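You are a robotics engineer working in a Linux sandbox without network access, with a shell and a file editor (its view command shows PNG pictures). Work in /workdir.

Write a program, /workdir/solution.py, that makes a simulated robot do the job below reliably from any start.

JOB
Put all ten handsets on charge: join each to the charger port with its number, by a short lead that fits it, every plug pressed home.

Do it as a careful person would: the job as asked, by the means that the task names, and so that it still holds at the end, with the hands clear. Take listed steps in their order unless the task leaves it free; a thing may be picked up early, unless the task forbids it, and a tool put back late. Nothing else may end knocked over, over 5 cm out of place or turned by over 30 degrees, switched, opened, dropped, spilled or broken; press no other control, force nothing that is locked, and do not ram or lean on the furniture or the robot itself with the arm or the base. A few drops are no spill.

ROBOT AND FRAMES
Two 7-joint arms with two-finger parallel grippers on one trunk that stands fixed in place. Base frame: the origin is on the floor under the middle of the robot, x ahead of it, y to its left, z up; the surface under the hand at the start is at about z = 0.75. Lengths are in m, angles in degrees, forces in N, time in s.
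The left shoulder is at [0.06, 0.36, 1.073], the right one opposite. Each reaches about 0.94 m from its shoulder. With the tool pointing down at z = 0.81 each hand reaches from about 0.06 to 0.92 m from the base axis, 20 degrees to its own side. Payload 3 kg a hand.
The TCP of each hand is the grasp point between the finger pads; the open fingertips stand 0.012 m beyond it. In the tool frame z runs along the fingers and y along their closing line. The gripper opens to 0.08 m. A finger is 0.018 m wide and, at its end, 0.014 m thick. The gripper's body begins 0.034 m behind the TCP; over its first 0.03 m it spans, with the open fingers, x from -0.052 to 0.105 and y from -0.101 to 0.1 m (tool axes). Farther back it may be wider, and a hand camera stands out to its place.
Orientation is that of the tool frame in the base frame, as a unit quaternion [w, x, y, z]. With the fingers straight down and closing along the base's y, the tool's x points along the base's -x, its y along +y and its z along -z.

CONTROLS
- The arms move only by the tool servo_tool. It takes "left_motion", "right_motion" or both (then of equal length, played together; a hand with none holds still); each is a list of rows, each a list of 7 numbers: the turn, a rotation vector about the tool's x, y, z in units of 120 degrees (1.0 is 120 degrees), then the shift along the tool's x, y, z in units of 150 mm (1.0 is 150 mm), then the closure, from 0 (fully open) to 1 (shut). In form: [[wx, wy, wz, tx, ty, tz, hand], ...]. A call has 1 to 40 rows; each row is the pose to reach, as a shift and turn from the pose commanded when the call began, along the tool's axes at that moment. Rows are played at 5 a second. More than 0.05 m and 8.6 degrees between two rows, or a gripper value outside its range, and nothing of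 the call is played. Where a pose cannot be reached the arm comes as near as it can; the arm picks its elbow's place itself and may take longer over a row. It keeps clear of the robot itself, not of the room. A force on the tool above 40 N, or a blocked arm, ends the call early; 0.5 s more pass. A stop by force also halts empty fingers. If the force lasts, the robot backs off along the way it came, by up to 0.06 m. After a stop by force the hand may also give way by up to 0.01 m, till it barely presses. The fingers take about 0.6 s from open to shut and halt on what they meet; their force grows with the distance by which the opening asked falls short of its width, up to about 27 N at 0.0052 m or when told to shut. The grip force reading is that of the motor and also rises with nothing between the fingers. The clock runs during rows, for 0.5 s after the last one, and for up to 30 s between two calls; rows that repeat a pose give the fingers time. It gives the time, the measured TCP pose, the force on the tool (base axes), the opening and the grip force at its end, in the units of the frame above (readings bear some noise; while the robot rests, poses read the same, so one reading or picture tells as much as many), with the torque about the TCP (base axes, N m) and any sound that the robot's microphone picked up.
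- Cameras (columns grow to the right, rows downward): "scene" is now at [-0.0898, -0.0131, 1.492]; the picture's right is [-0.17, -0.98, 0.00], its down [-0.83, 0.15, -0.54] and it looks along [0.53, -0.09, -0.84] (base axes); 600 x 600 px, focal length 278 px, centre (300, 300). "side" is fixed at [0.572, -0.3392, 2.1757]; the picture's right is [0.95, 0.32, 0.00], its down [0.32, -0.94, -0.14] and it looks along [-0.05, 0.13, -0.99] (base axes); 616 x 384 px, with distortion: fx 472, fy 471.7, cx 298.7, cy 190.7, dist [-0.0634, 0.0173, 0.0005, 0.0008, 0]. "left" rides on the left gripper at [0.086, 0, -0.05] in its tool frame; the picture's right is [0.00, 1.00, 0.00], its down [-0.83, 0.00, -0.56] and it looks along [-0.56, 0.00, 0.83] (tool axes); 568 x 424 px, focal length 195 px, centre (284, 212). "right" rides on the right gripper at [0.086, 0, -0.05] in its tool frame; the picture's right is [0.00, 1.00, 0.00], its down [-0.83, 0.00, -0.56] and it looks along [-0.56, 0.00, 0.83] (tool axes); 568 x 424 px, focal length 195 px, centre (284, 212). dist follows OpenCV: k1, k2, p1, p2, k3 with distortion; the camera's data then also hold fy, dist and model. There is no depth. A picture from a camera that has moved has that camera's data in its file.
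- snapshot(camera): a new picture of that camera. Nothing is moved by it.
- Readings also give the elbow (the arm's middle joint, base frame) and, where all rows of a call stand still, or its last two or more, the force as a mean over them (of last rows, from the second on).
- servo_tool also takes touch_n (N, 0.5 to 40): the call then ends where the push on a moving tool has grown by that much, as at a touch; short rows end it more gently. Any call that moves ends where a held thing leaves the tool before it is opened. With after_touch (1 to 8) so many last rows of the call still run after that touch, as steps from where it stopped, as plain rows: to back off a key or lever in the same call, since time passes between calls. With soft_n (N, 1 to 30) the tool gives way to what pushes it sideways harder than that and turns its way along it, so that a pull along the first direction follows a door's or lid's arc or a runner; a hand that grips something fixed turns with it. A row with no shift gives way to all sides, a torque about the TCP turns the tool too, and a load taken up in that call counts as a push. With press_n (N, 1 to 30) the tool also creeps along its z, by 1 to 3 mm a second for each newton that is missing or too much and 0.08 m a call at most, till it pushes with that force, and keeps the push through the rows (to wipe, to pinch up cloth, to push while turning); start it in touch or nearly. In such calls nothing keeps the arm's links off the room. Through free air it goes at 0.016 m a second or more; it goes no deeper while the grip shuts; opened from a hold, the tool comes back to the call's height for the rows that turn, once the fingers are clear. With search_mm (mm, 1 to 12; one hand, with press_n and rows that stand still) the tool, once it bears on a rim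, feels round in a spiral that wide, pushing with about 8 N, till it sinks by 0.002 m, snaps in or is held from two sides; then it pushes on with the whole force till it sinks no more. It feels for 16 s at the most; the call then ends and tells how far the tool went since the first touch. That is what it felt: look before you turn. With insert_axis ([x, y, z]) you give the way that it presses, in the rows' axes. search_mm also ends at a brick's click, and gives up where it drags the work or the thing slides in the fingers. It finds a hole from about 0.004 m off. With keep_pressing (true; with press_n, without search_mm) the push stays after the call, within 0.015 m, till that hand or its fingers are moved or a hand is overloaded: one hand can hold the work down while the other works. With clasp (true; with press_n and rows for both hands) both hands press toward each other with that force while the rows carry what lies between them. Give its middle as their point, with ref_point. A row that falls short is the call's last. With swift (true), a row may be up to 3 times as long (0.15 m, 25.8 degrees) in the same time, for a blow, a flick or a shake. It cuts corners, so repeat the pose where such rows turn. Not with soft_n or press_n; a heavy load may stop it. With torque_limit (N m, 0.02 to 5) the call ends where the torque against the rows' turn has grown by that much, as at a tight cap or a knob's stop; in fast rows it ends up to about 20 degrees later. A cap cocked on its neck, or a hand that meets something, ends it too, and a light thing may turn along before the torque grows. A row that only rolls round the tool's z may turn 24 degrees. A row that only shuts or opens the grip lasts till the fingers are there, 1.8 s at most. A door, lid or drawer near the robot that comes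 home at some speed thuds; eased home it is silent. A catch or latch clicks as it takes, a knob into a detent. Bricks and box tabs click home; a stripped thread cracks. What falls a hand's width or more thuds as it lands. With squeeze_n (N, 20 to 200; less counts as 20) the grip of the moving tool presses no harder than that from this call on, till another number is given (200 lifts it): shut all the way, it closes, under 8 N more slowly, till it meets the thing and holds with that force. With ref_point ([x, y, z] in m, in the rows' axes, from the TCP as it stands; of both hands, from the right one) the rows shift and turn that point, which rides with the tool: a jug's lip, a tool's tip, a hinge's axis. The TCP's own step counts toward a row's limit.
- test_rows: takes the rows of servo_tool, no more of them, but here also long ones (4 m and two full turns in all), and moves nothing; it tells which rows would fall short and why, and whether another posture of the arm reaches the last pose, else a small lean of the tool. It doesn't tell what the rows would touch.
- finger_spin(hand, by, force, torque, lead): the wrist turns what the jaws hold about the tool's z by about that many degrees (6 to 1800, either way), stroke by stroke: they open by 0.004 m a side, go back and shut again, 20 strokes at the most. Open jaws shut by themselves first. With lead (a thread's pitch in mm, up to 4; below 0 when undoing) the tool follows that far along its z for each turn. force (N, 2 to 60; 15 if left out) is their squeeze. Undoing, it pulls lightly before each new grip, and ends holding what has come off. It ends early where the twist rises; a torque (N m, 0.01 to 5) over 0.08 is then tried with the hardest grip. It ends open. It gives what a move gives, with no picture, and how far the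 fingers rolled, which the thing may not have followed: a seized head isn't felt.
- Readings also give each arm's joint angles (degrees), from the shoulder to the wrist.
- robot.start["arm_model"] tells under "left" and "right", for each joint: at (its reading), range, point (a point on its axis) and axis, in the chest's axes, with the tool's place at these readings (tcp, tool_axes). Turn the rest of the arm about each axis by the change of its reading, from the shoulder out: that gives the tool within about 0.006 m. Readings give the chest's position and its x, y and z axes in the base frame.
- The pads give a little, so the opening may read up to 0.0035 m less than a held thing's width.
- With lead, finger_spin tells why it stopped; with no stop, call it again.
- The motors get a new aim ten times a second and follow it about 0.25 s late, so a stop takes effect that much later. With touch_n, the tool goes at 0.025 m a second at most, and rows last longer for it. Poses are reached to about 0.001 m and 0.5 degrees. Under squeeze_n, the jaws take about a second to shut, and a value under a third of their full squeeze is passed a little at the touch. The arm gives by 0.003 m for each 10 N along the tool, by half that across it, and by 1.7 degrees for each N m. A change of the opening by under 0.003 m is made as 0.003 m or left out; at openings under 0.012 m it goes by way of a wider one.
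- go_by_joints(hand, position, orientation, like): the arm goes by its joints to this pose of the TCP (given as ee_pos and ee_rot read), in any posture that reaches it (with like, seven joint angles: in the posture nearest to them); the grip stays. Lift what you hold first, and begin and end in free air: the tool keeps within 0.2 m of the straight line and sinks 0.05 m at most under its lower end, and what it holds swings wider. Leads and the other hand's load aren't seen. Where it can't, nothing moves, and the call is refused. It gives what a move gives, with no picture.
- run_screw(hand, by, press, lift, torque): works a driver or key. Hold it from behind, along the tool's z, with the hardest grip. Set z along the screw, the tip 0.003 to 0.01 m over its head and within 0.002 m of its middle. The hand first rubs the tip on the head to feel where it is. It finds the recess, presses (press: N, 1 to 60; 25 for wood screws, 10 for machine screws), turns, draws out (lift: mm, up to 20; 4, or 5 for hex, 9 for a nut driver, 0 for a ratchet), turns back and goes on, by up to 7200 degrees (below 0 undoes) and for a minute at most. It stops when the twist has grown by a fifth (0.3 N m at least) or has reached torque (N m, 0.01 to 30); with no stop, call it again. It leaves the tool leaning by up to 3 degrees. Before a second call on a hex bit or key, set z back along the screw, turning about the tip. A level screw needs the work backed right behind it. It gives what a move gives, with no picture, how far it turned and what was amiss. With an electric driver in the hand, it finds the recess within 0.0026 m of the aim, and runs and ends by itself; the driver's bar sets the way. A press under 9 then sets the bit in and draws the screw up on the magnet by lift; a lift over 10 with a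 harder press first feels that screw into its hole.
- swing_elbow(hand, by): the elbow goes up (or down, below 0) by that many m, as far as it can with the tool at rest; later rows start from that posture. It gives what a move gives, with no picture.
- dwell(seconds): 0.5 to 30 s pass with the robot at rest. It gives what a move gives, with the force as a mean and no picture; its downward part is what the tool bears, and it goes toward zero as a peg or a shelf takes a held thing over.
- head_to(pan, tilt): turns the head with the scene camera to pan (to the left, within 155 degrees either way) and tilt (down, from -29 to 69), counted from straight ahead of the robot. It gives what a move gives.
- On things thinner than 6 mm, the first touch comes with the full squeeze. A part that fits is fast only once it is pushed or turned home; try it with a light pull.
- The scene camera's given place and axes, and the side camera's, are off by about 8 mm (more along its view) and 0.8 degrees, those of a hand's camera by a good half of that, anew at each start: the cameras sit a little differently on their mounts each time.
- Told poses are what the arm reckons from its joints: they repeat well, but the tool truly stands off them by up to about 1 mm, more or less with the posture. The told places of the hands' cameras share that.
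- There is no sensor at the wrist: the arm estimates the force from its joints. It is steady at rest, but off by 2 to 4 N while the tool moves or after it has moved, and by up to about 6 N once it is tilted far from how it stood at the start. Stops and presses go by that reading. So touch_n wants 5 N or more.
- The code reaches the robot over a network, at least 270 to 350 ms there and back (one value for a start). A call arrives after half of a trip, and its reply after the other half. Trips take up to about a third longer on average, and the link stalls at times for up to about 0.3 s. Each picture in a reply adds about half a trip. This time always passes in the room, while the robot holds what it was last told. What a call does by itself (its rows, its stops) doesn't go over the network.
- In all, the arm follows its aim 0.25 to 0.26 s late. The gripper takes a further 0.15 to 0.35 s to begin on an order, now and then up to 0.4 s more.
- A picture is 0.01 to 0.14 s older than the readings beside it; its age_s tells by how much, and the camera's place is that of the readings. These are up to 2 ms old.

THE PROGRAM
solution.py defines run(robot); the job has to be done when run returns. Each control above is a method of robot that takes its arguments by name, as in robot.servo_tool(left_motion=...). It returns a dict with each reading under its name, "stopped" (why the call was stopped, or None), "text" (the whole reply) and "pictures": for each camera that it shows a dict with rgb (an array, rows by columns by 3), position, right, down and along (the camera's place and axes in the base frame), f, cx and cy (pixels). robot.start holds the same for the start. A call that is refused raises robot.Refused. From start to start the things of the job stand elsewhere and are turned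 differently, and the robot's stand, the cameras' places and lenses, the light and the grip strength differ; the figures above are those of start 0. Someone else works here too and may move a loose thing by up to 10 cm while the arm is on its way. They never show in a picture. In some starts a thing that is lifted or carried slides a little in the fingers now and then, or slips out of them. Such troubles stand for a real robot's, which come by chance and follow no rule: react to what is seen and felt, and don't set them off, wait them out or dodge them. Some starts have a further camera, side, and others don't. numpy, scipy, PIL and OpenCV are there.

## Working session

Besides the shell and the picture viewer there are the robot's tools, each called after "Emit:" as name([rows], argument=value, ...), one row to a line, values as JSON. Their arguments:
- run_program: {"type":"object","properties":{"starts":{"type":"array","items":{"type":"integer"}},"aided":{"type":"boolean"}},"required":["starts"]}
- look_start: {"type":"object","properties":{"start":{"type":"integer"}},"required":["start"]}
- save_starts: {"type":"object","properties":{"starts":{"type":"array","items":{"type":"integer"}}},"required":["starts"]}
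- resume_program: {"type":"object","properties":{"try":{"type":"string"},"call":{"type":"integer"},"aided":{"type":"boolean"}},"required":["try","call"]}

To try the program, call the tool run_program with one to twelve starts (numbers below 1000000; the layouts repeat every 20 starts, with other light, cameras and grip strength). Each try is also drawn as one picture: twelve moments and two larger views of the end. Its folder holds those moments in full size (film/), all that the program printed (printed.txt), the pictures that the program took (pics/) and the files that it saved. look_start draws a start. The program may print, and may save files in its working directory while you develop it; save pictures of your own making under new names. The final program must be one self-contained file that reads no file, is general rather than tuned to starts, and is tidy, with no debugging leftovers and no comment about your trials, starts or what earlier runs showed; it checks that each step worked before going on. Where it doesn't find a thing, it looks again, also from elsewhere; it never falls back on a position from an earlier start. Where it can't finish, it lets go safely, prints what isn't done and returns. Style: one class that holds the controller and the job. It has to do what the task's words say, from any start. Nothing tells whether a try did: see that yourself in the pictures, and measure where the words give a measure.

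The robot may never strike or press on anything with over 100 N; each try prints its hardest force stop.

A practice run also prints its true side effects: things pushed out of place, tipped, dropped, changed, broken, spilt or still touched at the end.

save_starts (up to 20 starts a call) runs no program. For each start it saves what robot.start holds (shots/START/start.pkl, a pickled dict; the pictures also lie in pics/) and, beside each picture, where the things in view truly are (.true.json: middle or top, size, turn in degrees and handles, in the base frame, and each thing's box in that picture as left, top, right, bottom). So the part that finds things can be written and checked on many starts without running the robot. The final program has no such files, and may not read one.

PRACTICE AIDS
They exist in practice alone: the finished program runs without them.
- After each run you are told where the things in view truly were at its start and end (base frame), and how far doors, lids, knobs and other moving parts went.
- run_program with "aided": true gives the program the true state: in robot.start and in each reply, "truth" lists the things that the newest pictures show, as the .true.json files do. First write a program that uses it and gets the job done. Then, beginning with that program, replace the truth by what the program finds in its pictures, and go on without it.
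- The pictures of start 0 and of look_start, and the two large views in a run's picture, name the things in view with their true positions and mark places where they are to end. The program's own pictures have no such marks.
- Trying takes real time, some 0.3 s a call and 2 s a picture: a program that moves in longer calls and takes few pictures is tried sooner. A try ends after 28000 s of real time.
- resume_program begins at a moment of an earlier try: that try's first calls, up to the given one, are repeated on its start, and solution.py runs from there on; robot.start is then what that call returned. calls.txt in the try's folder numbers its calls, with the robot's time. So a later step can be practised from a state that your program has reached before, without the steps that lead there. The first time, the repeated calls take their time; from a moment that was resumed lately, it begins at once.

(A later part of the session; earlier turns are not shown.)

```bash
cd /workdir; cat src/e_*.py
```

```text
    # ------------------------------------------------------------ finding and taking plugs

    def plugs_in(self, view, low, high, shapes):
        """The plugs that a view shows on the bench between two corners (u, v)."""
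        corners = np.array([self.place(u, v, 0) for u in (low[0], high[0]) for v in (low[1], high[1])])
        plan = plan_view(view, corners.min(0), corners.max(0), TABLE + 0.004, 0.001)
        points = self.local(plan.points.reshape(-1, 3))
        bench = (points[:, 0] > FRONT) & (points[:, 0] < BACK - 0.006) & (points[:, 1] > RIGHT + 0.006) & (points[:, 1] < LEFT)
        bench &= ~hidden(self.local(view.p), points, np.vstack([STATION, STANDING_PLUGS]))
        plan.seen &= bench.reshape(plan.seen.shape)
        if plan.seen.mean() < 0.05:
            return []
        mark_leads(plan)
        return [plug for plug in find_plugs(plan, shapes) if plug.score > (0.66 if plug.on_edge else 0.6)]

    def scan(self, zone):
        hand, (u, v, z), lean, low, high = ZONES[zone]
        self.opening[hand] = PINCH
        self.travel(hand, self.within_reach(hand, camera_pose(self.place(u, v, z), 180, lean)))
        self.loose[zone] = self.plugs_in(self.look(hand), low, high, shapes_of(COLOURS))
        self.changed.discard(zone)
        return self.loose[zone]

    def disturb(self, point):
        """Note that leads near this point may have been moved."""
        spot = self.local(point)[:2]
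        self.changed |= {zone for zone, (*_, low, high) in ZONES.items()
                         if (spot > np.array(low) - 0.06).all() and (spot < np.array(high) + 0.06).all()}

    def look_closely(self, hand, plug, grip):
        """Bring the hand over a grip and find its plug anew from there, if that shows from there."""
        self.tried.append((plug.middle, None))
        self.opening[hand] = PINCH
        self.travel(hand, raised(grip.pose, 0.075))
        view, spot = self.look(hand), self.local(plug.middle)[:2]
        plugs = self.plugs_in(view, spot - 0.1, spot + 0.1, shapes_of([plug.colour]))
        plugs = [p for p in plugs if np.linalg.norm(p.middle - plug.middle) < 0.015]
        ends = plug.middle + np.outer([-0.03, 0.025], heading(plug.yaw))
        if not plugs and sample(view.clear, project(view, ends)).all():
            raise Setback('the plug is not where it was seen')
        return plugs[0] if plugs else plug

    def strain(self, hand, pose):
        """0 for a pose that the arm takes with ease, more near a joint's end, infinite out of reach."""
        found = posture(self.arms[hand], pose)
        if found is None or gap(self.local(found[1][3:6]), WALLS) < 0.075:
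            return np.inf
        q, limits = found[0], self.arms[hand].limits
        spare = np.minimum(q - limits[:, 0], limits[:, 1] - q) - [0, 0, 0, 5, 0, 0, 0]
        spare = min(spare.min(), q[3] - 22)
        return np.inf if spare < 3 else max(0, 12 - spare) / 10

    def crowding(self, pose, opening=PINCH):
        """0 where a hand has room, more near the station or a finished lead, infinite where it would strike."""
        p, R = pose
        body, fingers = (self.local(p + points @ R.T) for points in (HAND_POINTS, finger_points(opening)))
        fixed = np.vstack([STATION, WALLS])
        room = gap(body, fixed)
        if body[:, 2].min() < TABLE + 0.01 or room < 0.005 or gap(fingers, fixed) < 0.003:
            return np.inf
        done = [slot for slot in self.slots if slot.ends_in]
        plugs = [[[-0.01, slot.v - 0.006, 0], [0.01, slot.v + 0.006, 0.82]] for slot in done]
        plugs += [[[0.068, slot.v - 0.006, 0], [0.086, slot.v + 0.006, slot.socket[2] + 0.035]] for slot in done]
        loops = [[[-0.012, slot.v - 0.03, 0], [0.09, slot.v + 0.03, 0.98]] for slot in done if slot.ends_in == 2]
        if gap(body, np.reshape(plugs, (-1, 2, 3))) < 0.003:
            return np.inf
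        return max(0, 0.018 - room) / 0.006 + max(0, 0.025 - gap(body, np.reshape(loops, (-1, 2, 3)))) / 0.02

    def trouble(self, hand, pose, top, opening=PINCH):
        """How awkward it is to bring a hand straight down to pose from the height top; infinite where it can't."""
        cost = self.crowding(pose, opening)
        return cost + (cost < np.inf and max(self.strain(hand, at_height(pose, z)) for z in (pose[0][2], 0.87, top)))

    def misgiving(self, plug, grip):
        """The cost of what lies under the fingers, and of having tried this grip before."""
        p, R = grip.pose
        return clutter(plug.plan, grip) + 3 * sum(np.linalg.norm(p - pose[0]) < 0.008 and angle_between(R, pose[1]) < 7
                                                  for _, pose in self.tried if pose)

    def plan_pick(self, hand, plug, top):
        """The cost of the grip that a plug can be passed on from (the front of its body, camera ahead), and that grip."""
        options = []
        for skew in (0, -12, 12, -24, 24):
            grip = pinch_at(plug.face + heading(plug.yaw + skew) * GRIP_AHEAD, plug.yaw, PLUGS[plug.kind][1] / 2, skew=skew)
            options.append((abs(skew) / 12 + self.misgiving(plug, grip) + self.trouble(hand, grip.pose, top), grip))
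        return min(options, key=lambda option: option[0])

    def plan_pinch(self, hands, plug, near=None):
        """The cheapest of all grips on a plug or its cable: (cost, hand, grip). Only upright fingers hold a cable."""
        skews = [0, -20, 20, -40, 40]
        options = [(3 * (plug.kind != 'wide') + (skew / 28) ** 2 + abs(lean) / 25,
                    pinch_at(plug.middle, plug.yaw, PLUGS[plug.kind][1] / 2, side, skew, lean))
                   for side, skew, lean in grid([0, 180], skews + [-52, 52, -62, 62], [0, -12, 10, 18, -28])]
        options += [(3 + 0.05 * i + (skew / 28) ** 2 + abs(lean) / 5,
                     pinch_at(np.r_[plug.cable[i, :2], 0], plug.cable[i, 2] + 180, 0.0035, side, skew, lean))
                    for i in range(3, len(plug.cable) - 2, 2) for side, skew, lean in grid([0, 180], skews, [0, -10, 10])]
        if near:
            options = [(cost + angle_between(near.pose[1], grip.pose[1]) / 45, grip) for cost, grip in options]
        best = np.inf, None, None
        for cost, grip in sorted(options, key=lambda option: option[0]):
            if cost >= best[0]:
                break
            cost += self.misgiving(plug, grip)
            for hand in hands:
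                # Each wrist lays a lead down best with its camera toward its own side.
                total = cost + 0.3 * (SIDE[hand] * self.local(grip.pose[0])[1] < 0) + ((hand == 'left') != (grip.side > 0))
                if total < best[0]:
                    total += self.trouble(hand, grip.pose, CARRY, grip.opening)
                    best = min(best, (total, hand, grip), key=lambda option: option[0])
        return best

    def pinch(self, hand, plug, grip):
        """Lower the hand to a grip on the bench, and shut it."""
        pose = grip.pose
        self.tried[-1] = plug.middle, pose
        self.opening[hand] = grip.opening
        self.move({hand: route(self.arms[hand], self.pose(hand), [], raised(pose, 0.075)) + [(*raised(pose, 0.02), 0.025)]})
        self.move({hand: [(*raised(pose, 0.003), 0.004), (*pose, 0.002)]}, touch_n=14)
        if np.linalg.norm(self.pose(hand)[0] - pose[0]) > 0.004:
            raise Setback('the fingers did not get down to the bench')
        if self.grip(hand, 0) < 0.0004:
            raise Setback('the fingers shut on nothing')

    def pick(self, hand, plug, top):
        """Take a plug by the front of its body, ready to be passed on."""
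        kind, bend = plug.kind, bend_of(plug)
        plug = self.look_closely(hand, plug, self.plan_pick(hand, plug, top)[1])
        cost, grip = self.plan_pick(hand, plug, top)
        if cost > 9:
            raise Setback('the plug cannot be reached as it lies')
        self.pinch(hand, plug, grip)
        (p, R), width = self.pose(hand), self.width(hand)
        height = PLUGS[kind][2 if by_edges(kind, width) else 1]
        face = np.array([R[:, 0] @ (plug.face - p), 0, p[2] - TABLE - height / 2])
        self.held[hand] = Thing(kind=kind, face=face, along=X, width=width, bend=bend)
        if not holds(kind, width) or kind == 'wide' and width < PLUGS[kind][1] - 0.002:
            raise Setback('the plug does not lie squarely in the fingers')

    def check_hold(self, hand):
        if abs(self.width(hand) - self.held[hand].width) > 0.0015:
            raise Setback('the plug has slipped')

    # ------------------------------------------------------------ carrying leads

    def way_to_front(self, hand, pose):
        """The way of a hand that lifts a lead and brings it round the station to a pose in front of it."""
        p, R = self.pose(hand)
        u, v, _ = self.local(p)
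        start, via = at_height((p, R), CARRY), []
        if u > -0.06:
            aside = np.sign(v) * max(abs(v), 0.29)
            start = self.place(u, aside, CARRY), R
            via = [self.place(-0.1, aside, CARRY)]
        return [(*raised((p, R), 0.03), 0.015), (*start, 0.035)] + route(self.arms[hand], start, via, pose, 0.035)

    def plan_laying(self, hand, lead, grip):
        """Where a hand begins and ends laying a lead along the charger, with the held end clear of other leads."""
        others = [p for plugs in self.loose.values() for p in plugs if np.linalg.norm(p.middle - lead.middle) > 0.015]
        lying = np.vstack([[[9, 9]]] + [np.vstack([p.face[:2], p.middle[:2], p.cable[:, :2]]) for p in others])
        options = []
        for y, yaw, lean in grid(np.arange(-0.12, 0.13, 0.04), [265, 245, 290], sorted({0, grip.lean})):
            point = self.place(-0.13, 0, 0) * X + Y * y
            cost = abs(yaw - 265) / 50 + max(0, 0.07 - np.linalg.norm(lying - point[:2], axis=1).min()) / 0.01
            options.append((cost + y + abs(lean - grip.lean) / 30, point, self.yaw + yaw, lean))
        best = np.inf, None, None
        for cost, point, yaw, lean in sorted(options, key=lambda option: option[0]):
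            if cost >= best[0]:
                break
            end = raised(pinch_pose(point, yaw + grip.side, lean), 0.002 + 0.02 * abs(np.radians(lean - grip.lean)))
            top = self.place(-0.1, self.local(point)[1] + 0.2, CARRY - 0.03)
            start = min(((top, tool(yaw + grip.side + turn, lean)) for turn in (0, -25, 25)), key=lambda pose: self.strain(hand, pose))
            cost += self.trouble('right', pinch_pose(point + heading(yaw) * 0.02, yaw, 0), CARRY)
            best = min(best, (cost + self.trouble(hand, end, 0.9) + self.strain(hand, start), start, end), key=lambda option: option[0])
        if best[1] is None:
            raise Setback('there is no place to lay the lead')
        return best[1:]

    def fetch(self, plug):
        """Bring a lead to the front of the station and lay it down along the charger, the held end foremost."""
        _, hand, grip = self.plan_pinch(HANDS, plug)
        plug = self.look_closely(hand, plug, grip)
        cost, _, grip = self.plan_pinch([hand], plug, grip)
        if cost == np.inf:
            raise Setback('the lead cannot be reached as it lies')
        self.tried[-1] = plug.middle, grip.pose
        start, end = self.plan_laying(hand, plug, grip)
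        self.pinch(hand, plug, grip)
        self.move({hand: self.way_to_front(hand, start)})
        self.raise_elbow(hand)
        self.move({hand: route(self.arms[hand], start, [], raised(end, 0.02), 0.03)})
        self.move({hand: [(*end, 0.005)]}, touch_n=14)
        self.grip(hand, grip.opening)

    def take_lead(self, colour):
        """End with the wide plug of a lead of this colour in the right hand."""
        for _ in range(8):
            zone, plug = self.choose_plug(colour)
            self.disturb(plug.middle)
            if plug.kind == 'wide' and not plug.on_edge and self.plan_pick('right', plug, CARRY)[0] < 3:
                return self.pick('right', plug, CARRY)
            self.fetch(plug)
            self.changed.add('front')
        raise Setback('no lead could be laid ready')

    def choose_plug(self, colour):
        """The foremost plug of this colour that a hand can get at, from a fresh look."""
        def rank(plug):
            u, v, _ = self.local(plug.middle)
            misses = sum(np.linalg.norm(plug.middle - middle) < 0.015 for middle, _ in self.tried)
            return u - 0.15 * (u < -0.03 and v > -0.15) + 0.5 * (plug.kind != 'wide' or plug.on_edge) + 0.25 * max(0, misses - 1)

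        for _ in range(2 * len(ZONES)):
            seen = [(rank(plug), zone, plug) for zone, plugs in self.loose.items() for plug in plugs if plug.colour == colour]
            seen += [(ZONES[zone][3][0] - 0.15 * (zone != 'right front'), zone, None)
                     for zone in self.changed if zone == 'front' or zone not in self.loose]
            for _, zone, plug in sorted(seen, key=lambda entry: entry[0]):
                if zone in self.changed:
                    self.scan(zone)
                    break
                if self.plan_pinch(HANDS, plug)[0] < 15:
                    return zone, plug
            else:
                self.loose, self.changed = {}, set(ZONES)
        raise Setback(f'no loose {colour} lead was found')

    # ------------------------------------------------------------ plugging in

    def plan_meeting(self, giver, options):
        """The giver's pose for the cheapest of the options (cost, place, heading and downward slope of its plug)."""
        held, taker, best = self.held[giver], OTHER[giver], (np.inf, None)
        for cost, point, yaw, slope in sorted(options, key=lambda option: option[0]):
            if cost >= best[0]:
                break
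            R = tool(yaw, slope)
            pose = point - R @ held.face, R
            approach = taking_way(pose, held)
            for hand, near in ((taker, approach[-1][:2]), (taker, approach[0]), (giver, pose)):
                cost += self.crowding(near) + 3 * self.strain(hand, near) if cost < best[0] else 0
            best = min(best, (cost, pose), key=lambda option: option[0])
        if best[1] is None:
            raise Setback('the hands have no room to meet')
        return best[1]

    def hand_over(self, giver):
        """Pass the plug to the other hand, whose fingers then lie along it."""
        taker, held = OTHER[giver], self.held[giver]
        self.check_hold(giver)
        waiting, *approach, last = taking_way(self.pose(giver), held)
        self.opening[taker] = PINCH
        self.swing_to(taker, self.within_reach(taker, at_height(waiting, max(waiting[0][2], HIGH))))
        self.move({taker: [waiting, *approach]})
        self.move({taker: [last]}, touch_n=10)
        self.check_hold(giver)
        width = self.grip(taker, 0)
        if not holds(held.kind, width) or held.kind == 'wide' and by_edges('wide', width):
            raise Setback('the plug was not taken over')
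        (p, R), (q, S) = self.pose(giver), self.pose(taker)
        self.held[taker] = Thing(kind=held.kind, face=S.T @ (p + R @ held.face - q) * [1, 0, 1],
                                 along=unit(S.T @ R[:, 0] * [1, 0, 1]), width=width)
        self.held[giver], self.tried = None, []
        self.grip(giver, PINCH)
        away = p + R @ [0.025, 0, -0.06], R
        self.move({giver: [(p + R @ [0.015, 0, -0.01], R, 0.015), away, raised(away, 0.08)]}, strict=False)
        self.check_hold(taker)
        self.park(giver)

    def upright(self, hand, face, yaw):
        """The pose that holds the plug tip down, with its face at this point and the camera toward yaw."""
        held = self.held[hand]
        R = tool(self.yaw + yaw, np.degrees(np.arctan2(held.along[0], held.along[2])))
        return face - R @ held.face, R

    def press(self, hand, **how):
        """Press the held plug straight down; whether it snapped home."""
        reply = self.call('servo_tool', **{hand + '_motion': [self.row(hand, *self.pose(hand))] * 10},
                          insert_axis=(-self.pose(hand)[1][2]).tolist(), **how)
        return 'snap' in reply['text']

    def press_home(self, hand, hole, yaw):
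        """Feel the held plug into the hole under it and press it till it snaps. It may sit twisted in the fingers."""
        tip = PLUGS[self.held[hand].kind][3]
        for twist in (0, 10, -10):
            self.check_hold(hand)
            seated = self.upright(hand, hole, yaw + twist)
            self.move({hand: [(*raised(seated, tip + 0.004), 0.006)]})
            if self.press(hand, press_n=16, search_mm=5):
                return
            if self.pose(hand)[0][2] < seated[0][2] + tip - 0.001 and self.press(hand, press_n=24, soft_n=5):
                return
            self.move({hand: [(*at_height(self.pose(hand), seated[0][2] + tip + 0.012), 0.005)]})
        raise Setback('the plug did not go home')

    def let_go(self, hand, back):
        """Open the fingers round a seated plug, draw them back from its cable by so much, and lift them away."""
        self.held[hand] = None
        self.grip(hand, 0.026)
        p, R = self.pose(hand)
        p = p - R[:, 0] * back
        self.move({hand: [(p - R[:, 2] * 0.003, R, 0.01), (p - R[:, 2] * 0.04, R, 0.012), (p - R[:, 2] * 0.14, R, 0.03)]})

    def seat_wide(self, slot, u=-0.09):
        """Let the left hand trail its lead along the bench, from u, and press the wide plug into the port."""
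        start = self.upright('left', self.place(u, slot.v + 0.16, 1.03), 180)
        self.move({'left': route(self.arms['left'], self.pose('left'), [], start, 0.03)})
        self.raise_elbow('left')
        self.move({'left': [(*self.upright('left', self.place(-0.04, slot.v + 0.01, 0.82), 180), 0.025),
                            (*self.upright('left', slot.port + Z * 0.02, 180), 0.015)]})
        self.press_home('left', slot.port, 180)
        slot.ends_in, slot.wide_grip = 1, (self.pose('left'), self.held['left'])
        self.let_go('left', 0)

    def plug_in_wide(self, slot):
        self.take_lead(slot.colour)
        options = [(abs(u + 0.1) / 0.03 + abs(y) / 0.05, self.place(u, 0, CARRY - 0.03) * [1, 0, 1] + Y * y, 270, 45)
                   for u, y in grid([-0.125, -0.1, -0.075], [-0.06, -0.03, 0, 0.03])]
        self.move({'right': self.way_to_front('right', self.plan_meeting('right', options))})
        self.hand_over('right')
        self.seat_wide(slot)

    def lay_anew(self, slot, u):
        """Pull the wide plug out again and put it back, so that the lead's free end comes to lie elsewhere."""
        pose, held = slot.wide_grip
        self.opening['left'] = 0.026
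        self.travel('left', (pose[0] - pose[1][:, 2] * 0.12, pose[1]))
        self.move({'left': [(pose[0] - pose[1][:, 2] * 0.045, pose[1], 0.025), (*raised(pose, 0.002), 0.005)]}, touch_n=14)
        if abs(self.grip('left', 0) - held.width) > 0.001:
            raise Setback('the wide plug was not caught')
        slot.ends_in, self.held['left'], self.tried = 0, held, []
        pose = self.pose('left')
        self.move({'left': [(*raised(pose, 0.02), 0.004), (pose[0] + self.place(-0.07, 0.02, 0.08) - self.origin, pose[1], 0.02),
                            (*self.upright('left', self.place(-0.08, slot.v + 0.08, CARRY), 180), 0.03)]})
        self.seat_wide(slot, u)

    def find_free_end(self, slot):
        """The small plug of the lead in this slot's port, where it lies ready to be picked up; else None."""
        for u, v in ((-0.12, 0.1), (-0.12, -0.03), (-0.1, 0.2)):
            self.travel('left', self.within_reach('left', camera_pose(self.place(u, slot.v + v, 1.03), 180, -20)))
            plugs = self.plugs_in(self.look('left'), (FRONT, slot.v - 0.25), (0.05, slot.v + 0.3),
                                  shapes_of([slot.colour], wide=False))
            known = [plug for plugs in self.loose.values() for plug in plugs]
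            plugs = [p for p in plugs if all(np.linalg.norm(p.middle - k.middle) > 0.006 for k in known)
                     and (p.face - slot.port) @ heading(p.yaw) > 0 and np.linalg.norm(p.face - slot.port) < 0.27]
            if plugs:
                misses = sum(np.linalg.norm(plugs[0].middle - middle) < 0.015 for middle, _ in self.tried)
                return plugs[0] if self.plan_pick('left', plugs[0], 0.9)[0] + 3 * misses < 6 else None
        return None

    def meetings_near(self, slot):
        """Where a lead that is held by its port may change hands, with slack and its cable in line."""
        options = []
        for u, v, z, yaw, slope in grid([-0.12, -0.09, -0.06], [0.07, 0.1], [0.88, 0.91, 0.94], [90, 105, 120, 135], [45, 60]):
            span = np.linalg.norm([u, v, z - PORT_Z - 0.032] - tool(yaw, slope)[:, 0] * 0.032)
            askew = abs(np.degrees(np.arctan2(v, u)) - yaw)
            if span < 0.185:
                options.append((span / 0.03 + askew / 40 + slope / 30, self.place(u, slot.v + v, z), self.yaw + yaw, slope))
        return options

    def plug_in_small(self, slot):
        plug = self.find_free_end(slot)
        for u in (-0.115, -0.065):
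            if plug is None:
                self.lay_anew(slot, u)
                plug = self.find_free_end(slot)
        if plug is None:
            raise Setback('the free end does not come to lie within reach')
        self.pick('left', plug, 0.9)
        start = raised(self.pose('left'), 0.04)
        meeting = self.plan_meeting('left', self.meetings_near(slot))
        self.move({'left': [(*start, 0.015)] + route(self.arms['left'], start, [], meeting, 0.03)})
        self.hand_over('left')
        yaw = 270 if slot.colour == 'white' and by_edges('white', self.held['right'].width) else 180
        over = self.upright('right', self.place(-0.02, slot.v + 0.03, 0.945), max(yaw, 240))
        end = self.upright('right', np.r_[slot.socket[:2], 0.935], yaw)
        arm = self.arms['right']
        self.move({'right': route(arm, self.pose('right'), [], over, 0.03) + route(arm, over, [], end, 0.03)})
        self.press_home('right', slot.socket, yaw)
        slot.ends_in = 2
        self.let_go('right', 0.016)

    # ------------------------------------------------------------ the job

    def set_down(self, hand, slot):
        """Lay what the hand holds on the bench in front of the charger."""
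        p, R = self.pose(hand)
        held, arm = self.held[hand], self.arms[hand]
        point, yaw = ((self.place(-0.135, slot.v + 0.16, TABLE + 0.012), 110) if slot.ends_in
                      else (self.place(-0.135, 0.04, TABLE + 0.012), 250))
        if held and held.along[2] > 0.5:
            end = self.upright(hand, point, 250 if slot.ends_in else 180)
        else:
            end = raised(pinch_pose(point, self.yaw + yaw, 0), 0.004)
        start = raised((p, R), 0.03)
        if slot.ends_in:
            via = [self.place(-0.06, slot.v + 0.06, 0.95)] if self.local(p)[0] > -0.03 else []
            way = [(*start, 0.01)] + route(arm, start, via, raised(end, 0.05), 0.025)
        else:
            way = self.way_to_front(hand, (self.place(-0.11, 0.24, CARRY - 0.03), end[1]))
        self.move({hand: way + [(*raised(end, 0.02), 0.03)]}, strict=False)
        self.move({hand: [(*end, 0.005)]}, touch_n=10)

    def recover(self, slot):
        """After a setback: put down what is held, and take both hands out of the way."""
        for hand in sorted(HANDS, key=lambda hand: self.held[hand] is not None):
            with suppress(Setback):
                if self.opening[hand] == 0 and self.width(hand) > 0.001 and self.pose(hand)[0][2] > TABLE + 0.03:
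                    if self.held[hand] or not self.held[OTHER[hand]]:
                        self.set_down(hand, slot)
            self.held[hand] = None
            with suppress(Setback):
                self.grip(hand, 0.026)
                p, R = self.pose(hand)
                if p[2] < 1.3:
                    self.move({hand: [(p - R[:, 2] * 0.09, R, 0.02)]}, strict=False)
            with suppress(Setback):
                self.park(hand)
        self.changed = set(ZONES)

    def order(self):
        """From the right, but each handset after the lower ones near it: its plug would be in the hand's way."""
        waiting, order = self.slots[::-1], []
        while waiting:
            order.append(next(slot for slot in waiting if not any(
                abs(other.number - slot.number) <= 2 and other.socket[2] < slot.socket[2] - 0.01 for other in waiting)))
            waiting = [slot for slot in waiting if slot is not order[-1]]
        return order

    def connect(self, slot):
        for _ in range(6):
            try:
                if slot.ends_in == 0:
                    self.plug_in_wide(slot)
                if slot.ends_in == 1:
                    self.plug_in_small(slot)
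                return
            except Setback as setback:
                print(f'handset {slot.number}: {setback}')
                self.recover(slot)
```

```bash
cd /workdir; cat dev/j4.py dev/dbg.py dev/mk.sh dev/lg.sh dev/ed.py dev/off.py dev/show.py
```

```text
STATE = None
def verdict(j):
    """truth of standing plugs seen in the newest pictures"""
    T = [t for t in j.truth if 'plug' in t['name'] and t['centre'][2] > 0.775]
    out = []
    for t in sorted(T, key=lambda t: (-round(j.local(np.array(t['centre']))[1] / PITCH - .5), t['centre'][2])):
        u, v, z = j.local(np.array(t['centre']))
        out.append('%d%s:%d/%s' % (round(5.5 - v / PITCH), t['name'][0], round(z * 1000), t.get('tilt')))
    return ' '.join(out)
import builtins
def quiet(*a, **k):
    if not (a and str(a[0]).startswith('handset')): builtins.print(*a, **k)
def run(robot):
    j = Dbg(robot)
    globals()['print'] = quiet
    try:
        if STATE:
            import base64, zlib
            vars(j).update(pickle.loads(zlib.decompress(base64.b64decode(STATE))))
        else:
            j.survey()
            j.log(j.origin, j.yaw, j.mount, [(s.colour, j.local(s.socket)) for s in j.slots])
        fails = 0
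        for slot in j.order():
            if slot.ends_in == 2: continue
            j.connect(slot)
            j.peek('right'); j.log('< VERDICT', verdict(j))
            fails += slot.ends_in < 2
            if fails > 1: break
        for hand in HANDS: j.park(hand)
        j.peek('scene'); j.log('< VERDICT', verdict(j))
        j.log('END')
        print([s.ends_in for s in j.slots], round(j.state['t']))
    except Exception:
        traceback.print_exc(limit=-2)
        j.peek('left', 'right', 'scene')


import pickle, time, functools, traceback
def brief(a):
    if isinstance(a, Thing):
        if hasattr(a, 'score'): return '<%s %s%s %.2f (%.4f,%.4f) %d c%d>' % (a.colour[0], a.kind, ' edge' * a.on_edge, a.score, *a.face[:2], a.yaw, len(a.cable))
        if hasattr(a, 'number'): return '<slot %d>' % a.number
        if hasattr(a, 'along'): return '<held %s face %s w %.4f>' % (a.kind, np.round(a.face, 4), a.width)
        return '<>'
    if isinstance(a, (list, tuple)): return '[' + ' '.join(map(brief, a)) + ']'
    if isinstance(a, np.ndarray):
        if a.shape == (3, 3): return 'R(yaw %d z %s)' % (np.degrees(np.arctan2(a[1, 0], a[0, 0])), np.round(a[:, 2], 2))
        return str(np.round(a, 4))
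    if isinstance(a, float): return '%.3f' % a
    return '' if callable(a) else str(a)
class Dbg(ChargingJob):
    TRACED = 'survey scan look_closely pick fetch take_lead choose_plug hand_over press_home plug_in_wide find_free_end plug_in_small recover lay_anew seat_wide set_down inspect'.split()
    def __init__(s, robot):
        s.logf = open('log.txt', 'w'); s.n = 0; s.t0 = time.time(); s.stack = []; s.truth = []
        super().__init__(robot)
        for name in s.TRACED:
            if hasattr(s, name): setattr(s, name, s.traced(name, getattr(s, name)))
    def traced(s, name, f):
        def g(*a, **k):
            if name in ('plug_in_wide', 'plug_in_small'): s.save()
            s.log('>' * (len(s.stack) + 1), name, brief(a)); s.stack.append(name)
            try: r = f(*a, **k)
            except Setback as e:
                if not hasattr(e, 'seen'): e.seen = 1; s.log('!!! SETBACK in', name, e)
                raise
            finally: s.stack.pop()
            if r is not None or name in ('pick', 'hand_over'): s.log('<' * (len(s.stack) + 1), name, brief(r), brief(list(s.held.values())))
            return r
        return g
    def save(s):
        light = lambda p: Thing(**{**vars(p), 'plan': None})
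        d = {k: getattr(s, k) for k in ('opening', 'held', 'mount', 'origin', 'yaw', 'slots')}
        d['loose'] = {z: [light(p) for p in P] for z, P in s.loose.items()}; d['arms'] = s.arms
        pickle.dump(d, open('s%04d.pkl' % s.n, 'wb'))
    def log(s, *a):
        with np.printoptions(precision=4, suppress=True, linewidth=200):
            print(*a, file=s.logf, flush=True)
    def call(s, control, **kw):
        r = super().call(control, **kw); s.n += 1
        hs = [h for h in HANDS if h + '_motion' in kw or kw.get('hand') == h]
        txt = r.get('text', '')
        extra = [l.replace('tool went since the first touch','') for l in txt.split('\n') if 'heard' in l or 'first touch' in l or 'search' in l or 'short' in l[:60] or 'reach' in l[:80]]
        s.log('#%d t=%.1f r=%d %s' % (s.n, s.state['t'], time.time() - s.t0, control[:5]),
              *['%s=%s' % (k[:5], len(v) if 'motion' in k else v) for k, v in kw.items() if k not in ('position', 'orientation', 'like', 'insert_axis')],
              *['| p=%s w=%.4f F=%s q=%s' % (s.state[h + '_ee_pos'], s.width(h), s.state[h + '_force'], np.round(s.state[h + '_joint angles']).astype(int).tolist()) for h in hs],
              'STOP ' + r['stopped'].replace('stopped in row','').replace('; the commanded pose is now the measured one','').replace('it sank and bears again, or is held from two sides','sank') if r.get('stopped') else '', *extra)
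        if r.get('truth'): s.truth = r['truth']
        return r
    PEEK = False
    def move(s, ways, **k):
        super().move(ways, **k)
        if s.PEEK and any(0.001 < s.width(h) < 0.02 for h in HANDS) and not all(len(w) == 1 and np.allclose(w[0][0], s.pose(h)[0], atol=0.002) and s.opening[h] == 0 and not s.held[h] for h, w in ways.items()) and s.stack[-1] in s.PEEK:
            s.peek('scene', *[h for h in HANDS if s.pose(h)[0][2] < 1.2])
    def press_home(s, hand, hole, yaw):
        s.peek(hand); return super().press_home(hand, hole, yaw)
    def peek(s, *cams):
        for c in cams:
            r = s.call('snapshot', camera=c)
            T = [t for t in r.get('truth') or [] if t['centre'][2] > 0.758 and 'plug' in t['name'] and s.PEEK]
            if T: s.log('    TRUTH', *['%s %s y%s t%s;' % (t['name'][:7], t['centre'], t.get('yaw'), t.get('tilt')) for t in T])
    def look(s, hand):
        v = super().look(hand)
        pickle.dump(dict(vars(v), rgb=None, clear=int(v.clear[:, 100].sum()), tag=s.stack[-1] if s.stack else '', mount=s.mount[hand], origin=s.origin, yaw=s.yaw, truth=s.truth), open('v%04d.pkl' % s.n, 'wb'))
        return v
#!/bin/bash
# usage: dev/mk.sh dev/experiment.py [runs/X/sNNNN.pkl]  -> solution.py
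cd /workdir; cat src/[a-y]_*.py dev/dbg.py $1 > solution.py
if [ -n "$2" ]; then python3 - "$2" <<'P'
import sys,base64,zlib
s=open('solution.py').read()
open('solution.py','w').write(s.replace('STATE = None','STATE = %r'%base64.b64encode(zlib.compress(open(sys.argv[1],'rb').read())).decode()))
P
fi
python3 -m py_compile solution.py
#!/bin/bash
# short log: dev/lg.sh rundir  (events only)
python3 - "$@" <<'P'
import sys,re
n=0;w=int(sys.argv[2]) if len(sys.argv)>2 else 130;out=[]
for l in open(f'/workdir/runs/{sys.argv[1]}/log.txt'):
    l=l0=l.rstrip()
    if l.startswith('#'):
        n=int(l.split()[0][1:])
        if 'press=' in l:
            m=re.search(r'p=\[[^,]*, [^,]*, ([^\]]*)\]',l); out[-1]+=' [z%s %s]'%(m.group(1),'snap' if 'snap' in l else 'NO')
        elif 'STOP' in l or 'heard' in l: out.append('   #%d %s'%(n,re.sub(r' q=\[[^\]]*\]','',l.split('|',1)[-1])[:w]))
        continue
    l=re.sub(r'(\d\.\d\d\d)\d',r'\1',l.replace(' [None None]','').replace(' 1.090]','').replace(' 0.900]',''))
    if re.match(r'>+ (plug_in_wide|fetch|pick|lay_anew|set_down|restage|drag)|!',l):
        l=re.sub(r'^>+ ','',l).replace('plug_in_','').replace('SETBACK in ','')
        out.append('%d %s'%(n,l[:w]))
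    elif re.match(r'<+ (pick|hand_over)',l): out[-1]+=' w'+re.findall(r' w ([\d.]+)',l0)[0][3:]
print('\n'.join(out))
P
def sub(f,a,b):
    f='/workdir/src/'+{'a':'a_head','b':'b_vision','c':'c_kin','d':'d_ctl','e':'e_job','z':'z_run'}[f]+'.py'
    s=open(f).read(); assert s.count(a)==1,(s.count(a),f,a); open(f,'w').write(s.replace(a,b))
def put(f,name,new):
    """replace the def called name (method or function) by new text"""
    import re
    f='/workdir/src/'+{'a':'a_head','b':'b_vision','c':'c_kin','d':'d_ctl','e':'e_job','z':'z_run'}[f]+'.py'
    s=open(f).read(); m=re.search(r'^( *)def %s\('%name,s,re.M); assert m,name
    ind=m.group(1); n=re.search(r'^ {0,%d}\S'%len(ind),s[m.end():].split('\n',1)[1],re.M)
    start=m.start(); base=m.end()+s[m.end():].index('\n')+1
    end=base+n.start() if n else len(s)
    gap=('\n' if ind else '\n\n') if n else ''
    open(f,'w').write(s[:start]+(new.strip('\n')+'\n'+gap if new.strip() else '')+s[end:])
import pickle,glob,json,time,sys,os,copy,traceback
exec(''.join(open(f).read() for f in sorted(glob.glob('/workdir/src/[a-y]_*.py')))+open('/workdir/dev/dbg.py').read())
np.set_printoptions(precision=4,suppress=True,linewidth=170)
def rundir(d):
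    d=str(d); g=glob.glob(f'/workdir/runs/{d}') or sorted(glob.glob(f'/workdir/runs/{d.zfill(3)}_*')); return g[0]
def draw(plan,plugs,z=1.0):
    im=plan.rgb.copy(); im[~plan.seen]//=2; im=cv2.resize(im,None,fx=z,fy=z,interpolation=cv2.INTER_CUBIC)
    for p in plugs:
        L,w,t,tip=PLUGS[p.kind][:4]; h=(t if p.on_edge else w)/2+0.002
        o=np.array([[0,h],[tip+0.002,0],[0,-h],[-L,-h],[-L,h]])
        q=((placed(np.array([[*p.face[:2],p.yaw]]),o)[0]-plan.low)/plan.step+0.5)[:,::-1]*z-0.5
        col=(255,0,0) if p.kind=='wide' else (0,0,255)
        cv2.polylines(im,[np.round(q*8).astype(np.int32)],True,col,1,cv2.LINE_AA,3)
        for c in p.cable: cv2.circle(im,tuple(int(v) for v in (c[:2]-plan.low)[::-1]/plan.step*z),1,(0,200,0),-1)
        cv2.putText(im,'%d%s'%(p.score*100,'e' if p.on_edge else ''),tuple(int(v) for v in q[3]+[6,0]),0,0.4,col,1)
    return im
def pics(d):
    """call number -> picture file"""
    d=rundir(d); G=sorted(glob.glob(d+'/pics/*.png'),key=lambda g:int(os.path.basename(g).split('_')[0]))
    N=[int(l.split()[0][1:]) for l in open(d+'/log.txt') if l.startswith('#') and ' snaps ' in l]
    return dict(zip(N,G[len(G)-len(N):]))
def views(d,tag=None,hand=None,n=None):
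    out=[]; P=pics(d); d=rundir(d)
    for f in sorted(glob.glob(d+'/v*.pkl')):
        k=int(f[-8:-4])
        if n is not None and k not in np.atleast_1d(n): continue
        v=Thing(**pickle.load(open(f,'rb'))); v.n=k; v.run=d
        if (tag and v.tag not in tag.split()) or (hand and v.hand!=hand): continue
        v.file=P[k]; v.rgb=cv2.imread(v.file)[...,::-1].copy(); c=np.zeros(v.rgb.shape[:2],np.uint8); c[2:v.clear+2,2:-2]=1; v.clear=c
        out.append(v)
    return out
def job(v=None,start=0):
    j=ChargingJob(Thing(start=pickle.load(open(f'/workdir/shots/{start}/start.pkl','rb'))))
    if v is not None: j.origin,j.yaw=v.origin,v.yaw
    return j
def tile(ims,cols,out='/workdir/tmp/m.png',z=1):
    h=max(i.shape[0] for i in ims);w=max(i.shape[1] for i in ims); W=np.zeros((h*-(-len(ims)//cols),w*cols,3),np.uint8)
    for k,i in enumerate(ims): W[k//cols*h:k//cols*h+i.shape[0],k%cols*w:k%cols*w+i.shape[1]]=i
    cv2.imwrite(out,cv2.resize(W[...,::-1],None,fx=z,fy=z,interpolation=cv2.INTER_AREA if z<1 else cv2.INTER_CUBIC))
def show(d,ns,cols=3,z=1,out='/workdir/tmp/m.png'):
    P=pics(d); ims=[]
    for n in (ns if not isinstance(ns,tuple) else [k for k in P if ns[0]<=k<=ns[1]]):
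        im=cv2.imread(P[n])[...,::-1].copy()
        if im.shape[0]==600: im=cv2.resize(im[130:400,110:472],(568,424),interpolation=cv2.INTER_CUBIC)
        cv2.putText(im,'%d %s'%(n,P[n].split('_')[-1][:-4]),(4,16),0,0.55,(255,255,0),2); ims.append(im)
    tile(ims,cols,out,z)
# usage: show.py run cols zoom n1 n2 ... | a-b
exec(open('/workdir/dev/off.py').read())
a=sys.argv[4:]; ns=tuple(map(int,a[0].split('-'))) if '-' in a[0] else list(map(int,a))
show(sys.argv[1],ns,int(sys.argv[2]),float(sys.argv[3]))
```

```bash
cd /workdir; ls runs/019_start1 | grep -v '^[sv][0-9]' ; ls runs/019_start1/film; for r in 019_start1 019_start12 019_start3 019_start5; do echo == $r; grep VERDICT runs/$r/log.txt | tail -1; cat runs/$r/printed.txt | tail -3; done; python3 -c "
import json;d=json.load(open('shots/0/pics/000_side.true.json')) if 0 else None"; ls shots/0 shots/0/pics
```

```text
calls.txt
film
film.png
log.txt
pics
printed.txt
solution.py
00_0s.png
01_56s.png
02_120s.png
03_219s.png
04_355s.png
05_572s.png
06_828s.png
07_1028s.png
08_1268s.png
09_1645s.png
10_2030s.png
11_2348s.png
== 019_start1
< VERDICT 9w:790/1 10w:790/2 10n:914/0
[0, 0, 0, 0, 0, 2, 2, 2, 2, 2] 2347
== 019_start12
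< VERDICT 4w:791/3 9w:790/0 10w:790/0 10n:914/0
[0, 0, 0, 2, 2, 2, 2, 2, 2, 2] 2492
== 019_start3
< VERDICT 9w:789/0 9r:884/1 10w:790/1 10n:914/2
[0, 0, 0, 0, 1, 1, 2, 2, 2, 2] 1764
== 019_start5
< VERDICT 9w:789/0 9r:884/0 10w:790/0 10n:914/0
[0, 0, 0, 0, 0, 2, 2, 2, 2, 2] 1364
shots/0:
pics
start.pkl

shots/0/pics:
000_left.json
000_left.png
000_left.true.json
000_right.json
000_right.png
000_right.true.json
000_scene.json
000_scene.png
000_scene.true.json
000_side.json
000_side.png
000_side.true.json
```

View /workdir/start0/pics/000_scene.png

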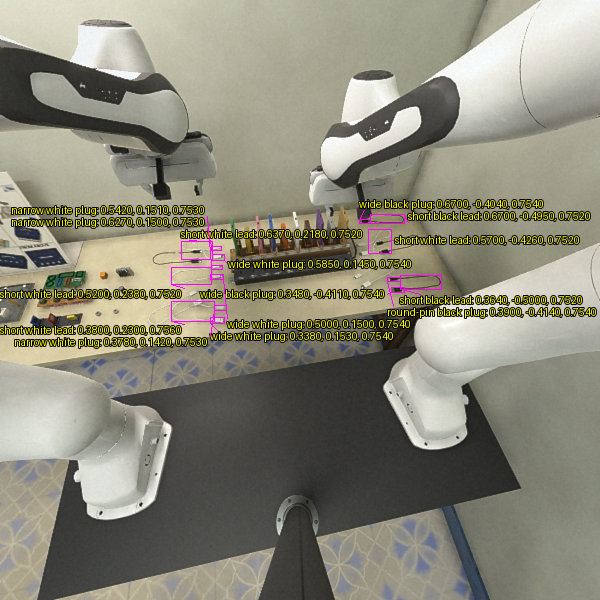

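```bash
cd /workdir; dev/lg.sh 019_start12 110 | cut -c1-170 | head -120
```

```text
27 wide [<slot 9>]
39 fetch [<b wide 0.79 (0.367,-0.346) 97 c45>]
58 pick [right <b wide 0.84 (0.396,-0.130) 236 c23> w150 w073 [z0.8024 snap]
84 pick [left <b black 0.86 (0.411,-0.151) 94 c45> w100 w100 [z0.8979 snap]
106 wide [<slot 10>]
109 pick [right <w wide 0.85 (0.387,0.023) 267 c45> w148 w071 [z0.8 snap]
133 pick [left <w white 0.89 (0.440,-0.145) 90 c44> w111 w111 [z0.9291 NO] [z0.925 snap]
156 wide [<slot 7>]
172 fetch [<b wide 0.76 (0.551,-0.451) 105 c28>]
185 pick [right <b wide 0.82 (0.420,-0.163) 302 c21> w151 w071 [z0.8002 snap]
211 pick [left <b black 0.84 (0.421,-0.110) 98 c40> w117 w122 [z0.9009 NO] [z0.8956 snap]
235 wide [<slot 8>]
244 pick [right <w wide 0.81 (0.486,0.156) 253 c5> w151 w071 [z0.7996 snap]
271 pick [left <w white 0.90 (0.440,-0.094) 87 c44> w109 w111 [z0.9302 NO] [z0.9262 snap]
294 wide [<slot 5>]
300 fetch [<b wide 0.89 (0.619,0.180) 263 c45>]
318 pick [right <b wide 0.66 (0.345,0.080) 204 c37> w150 w078 [z0.8002 snap]
345 pick [left <b black edge 0.76 (0.427,-0.065) 113 c31> w071 w071 [z0.8958 snap]
368 wide [<slot 6>]
377 pick [right <w wide 0.85 (0.469,-0.455) 69 c45> w150 w071 [z0.8072 NO] [z0.803 snap]
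409 pick [left <w white 0.88 (0.410,-0.037) 81 c45> w111 w111 [z0.9285 NO] [z0.9244 snap]
433 wide [<slot 2>]
473 !!! choose_plug no loose black lead was found
478 wide [<slot 2>]
519 !!! choose_plug no loose black lead was found
524 wide [<slot 2>]
560 !!! choose_plug no loose black lead was found
565 wide [<slot 2>]
608 !!! choose_plug no loose black lead was found
613 wide [<slot 2>]
649 !!! choose_plug no loose black lead was found
654 wide [<slot 2>]
697 !!! choose_plug no loose black lead was found
703 wide [<slot 4>]
710 fetch [<w wide 0.91 (0.651,-0.454) 57 c21>]
724 pick [right <w wide 0.83 (0.399,0.069) 267 c25> w150 w071 [z0.8008 snap]
751 pick [left <w white edge 0.91 (0.435,-0.020) 107 c40> w058 w058 [z0.9254 snap]
774 wide [<slot 3>]
786 fetch [<w wide 0.86 (0.714,0.133) 238 c30>]
801 pick [right <w wide 0.80 (0.397,0.110) 251 c16> w150
   #814  p=[0.4251, -0.0435, 1.0778] w=0.0320 F=[-1.0, 0.1, -1.6] STOP  5 (right hand): the arm was blocked
814 !!! hand_over stopped in row 5 (right hand): the arm was blocked; the commanded pose is now the measured one
   #816  p=[0.4245, -0.0482, 1.084] w=0.0260 F=[-0.6, -0.9, -1.6] STOP  2 (right hand): the arm was blocked (forearm o
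817 set_down [left <slot 3>]
   #824  p=[0.36, 0.4, 1.4001] w=0.0262 F=[1.2, -1.0, 1.8]  heard: thud, thud, thud, thud
824 wide [<slot 3>]
861 !!! choose_plug no loose white lead was found
866 wide [<slot 3>]
908 !!! choose_plug no loose white lead was found
913 wide [<slot 3>]
954 !!! choose_plug no loose white lead was found
959 wide [<slot 3>]
1001 !!! choose_plug no loose white lead was found
1006 wide [<slot 3>]
1047 !!! choose_plug no loose white lead was found
```

View /workdir/runs/019_start12/film.png

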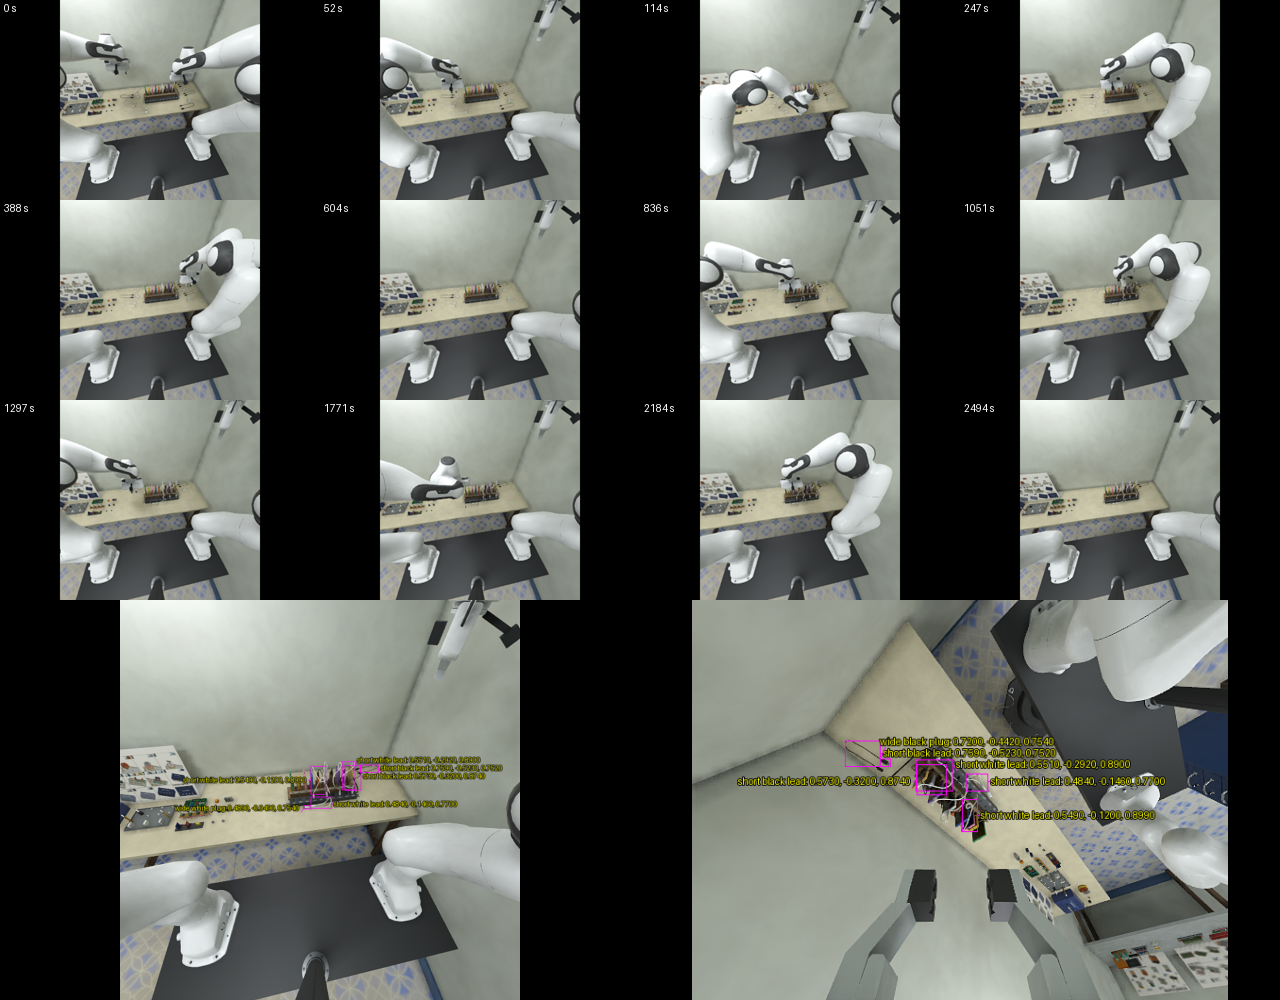

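```bash
cd /workdir; cat tmp/v3.py; python3 tmp/v3.py 019_start12 019_start1 2>&1 | tail -30
```

```text
exec(open('/workdir/dev/off.py').read())
ims=[]
def outline(plan,im,g,z):
    p,R=g.pose
    for s in (-1,1):
        o=np.array([[-0.009,s*g.opening/2,0.008],[0.009,s*g.opening/2,0.008],[0.009,s*(g.opening/2+0.014),0.008],[-0.009,s*(g.opening/2+0.014),0.008]])
        q=(((p+o@R.T)[:,:2]-plan.low)/plan.step+0.5)[:,::-1]*z-0.5
        cv2.polylines(im,[np.round(q*8).astype(np.int32)],True,(255,0,255),1,cv2.LINE_AA,3)
done=set()
for r in sys.argv[1:]:
    s=int(r.split('start')[1])%20
    for v in views(r,'scan'):
        j=job(v,s); e=j.local(v.p)
        if e[0]<0.03: continue
        zone='left back' if e[1]>0 else 'right back'
        if (s,zone) in done: continue
        done.add((s,zone))
        P=j.plugs_in(v,*ZONES[zone][3:],shapes_of(COLOURS))
        if not P: continue
        im=draw(P[0].plan,P,1.1)
        for p in P:
            if p.kind!='wide' or j.local(p.middle)[0]<0.1: continue
            t=time.time(); cost,h,g=j.plan_pinch(HANDS,p)
            print(r,zone,brief(p),j.local(p.middle)[:2].round(3),round(cost,1),h,g and (g.side,g.lean,round(g.opening,3),round(clutter(p.plan,g),1),round(j.crowding(g.pose,g.opening),1),round(np.linalg.norm(g.pose[0]-p.middle),2)),'%.1fs'%(time.time()-t))
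            if g: outline(p.plan,im,g,1.1)
        cv2.putText(im,f'{s} {zone}',(4,14),0,0.5,(255,255,0),1); ims.append(im)
tile(ims,3)
019_start12 left back <w wide 0.84 (0.7141,0.1336) 238 c30> [0.189 0.297] 3.1 right (np.int64(0), np.int64(18), np.float64(0.04), np.float32(0.0), 0.0, np.float64(0.01)) 0.1s
019_start12 right back <w wide 0.91 (0.6519,-0.4541) 55 c21> [ 0.113 -0.31 ] 2.6 right (np.int64(0), np.int64(-12), np.float64(0.04), np.float32(0.0), 0.0, np.float64(0.01)) 0.2s
019_start12 right back <b wide 0.80 (0.7173,-0.4319) 101 c45> [ 0.188 -0.29 ] 4.2 right (np.int64(0), np.int64(18), np.float64(0.048), np.float32(0.0), 0.0, np.float64(0.01)) 0.3s
019_start1 right back <b wide 0.74 (0.6296,-0.4137) 89 c45> [ 0.197 -0.273] inf None None 1.6s
019_start1 left back <w wide 0.94 (0.5906,0.0887) 289 c45> [0.155 0.253] 2.0 right (np.int64(0), np.int64(-28), np.float64(0.025), np.float32(0.0), np.float64(0.6), np.float64(0.01)) 0.2s
019_start1 left back <b wide 0.87 (0.6065,0.0279) 246 c32> [0.18  0.192] inf None None 1.2s
```

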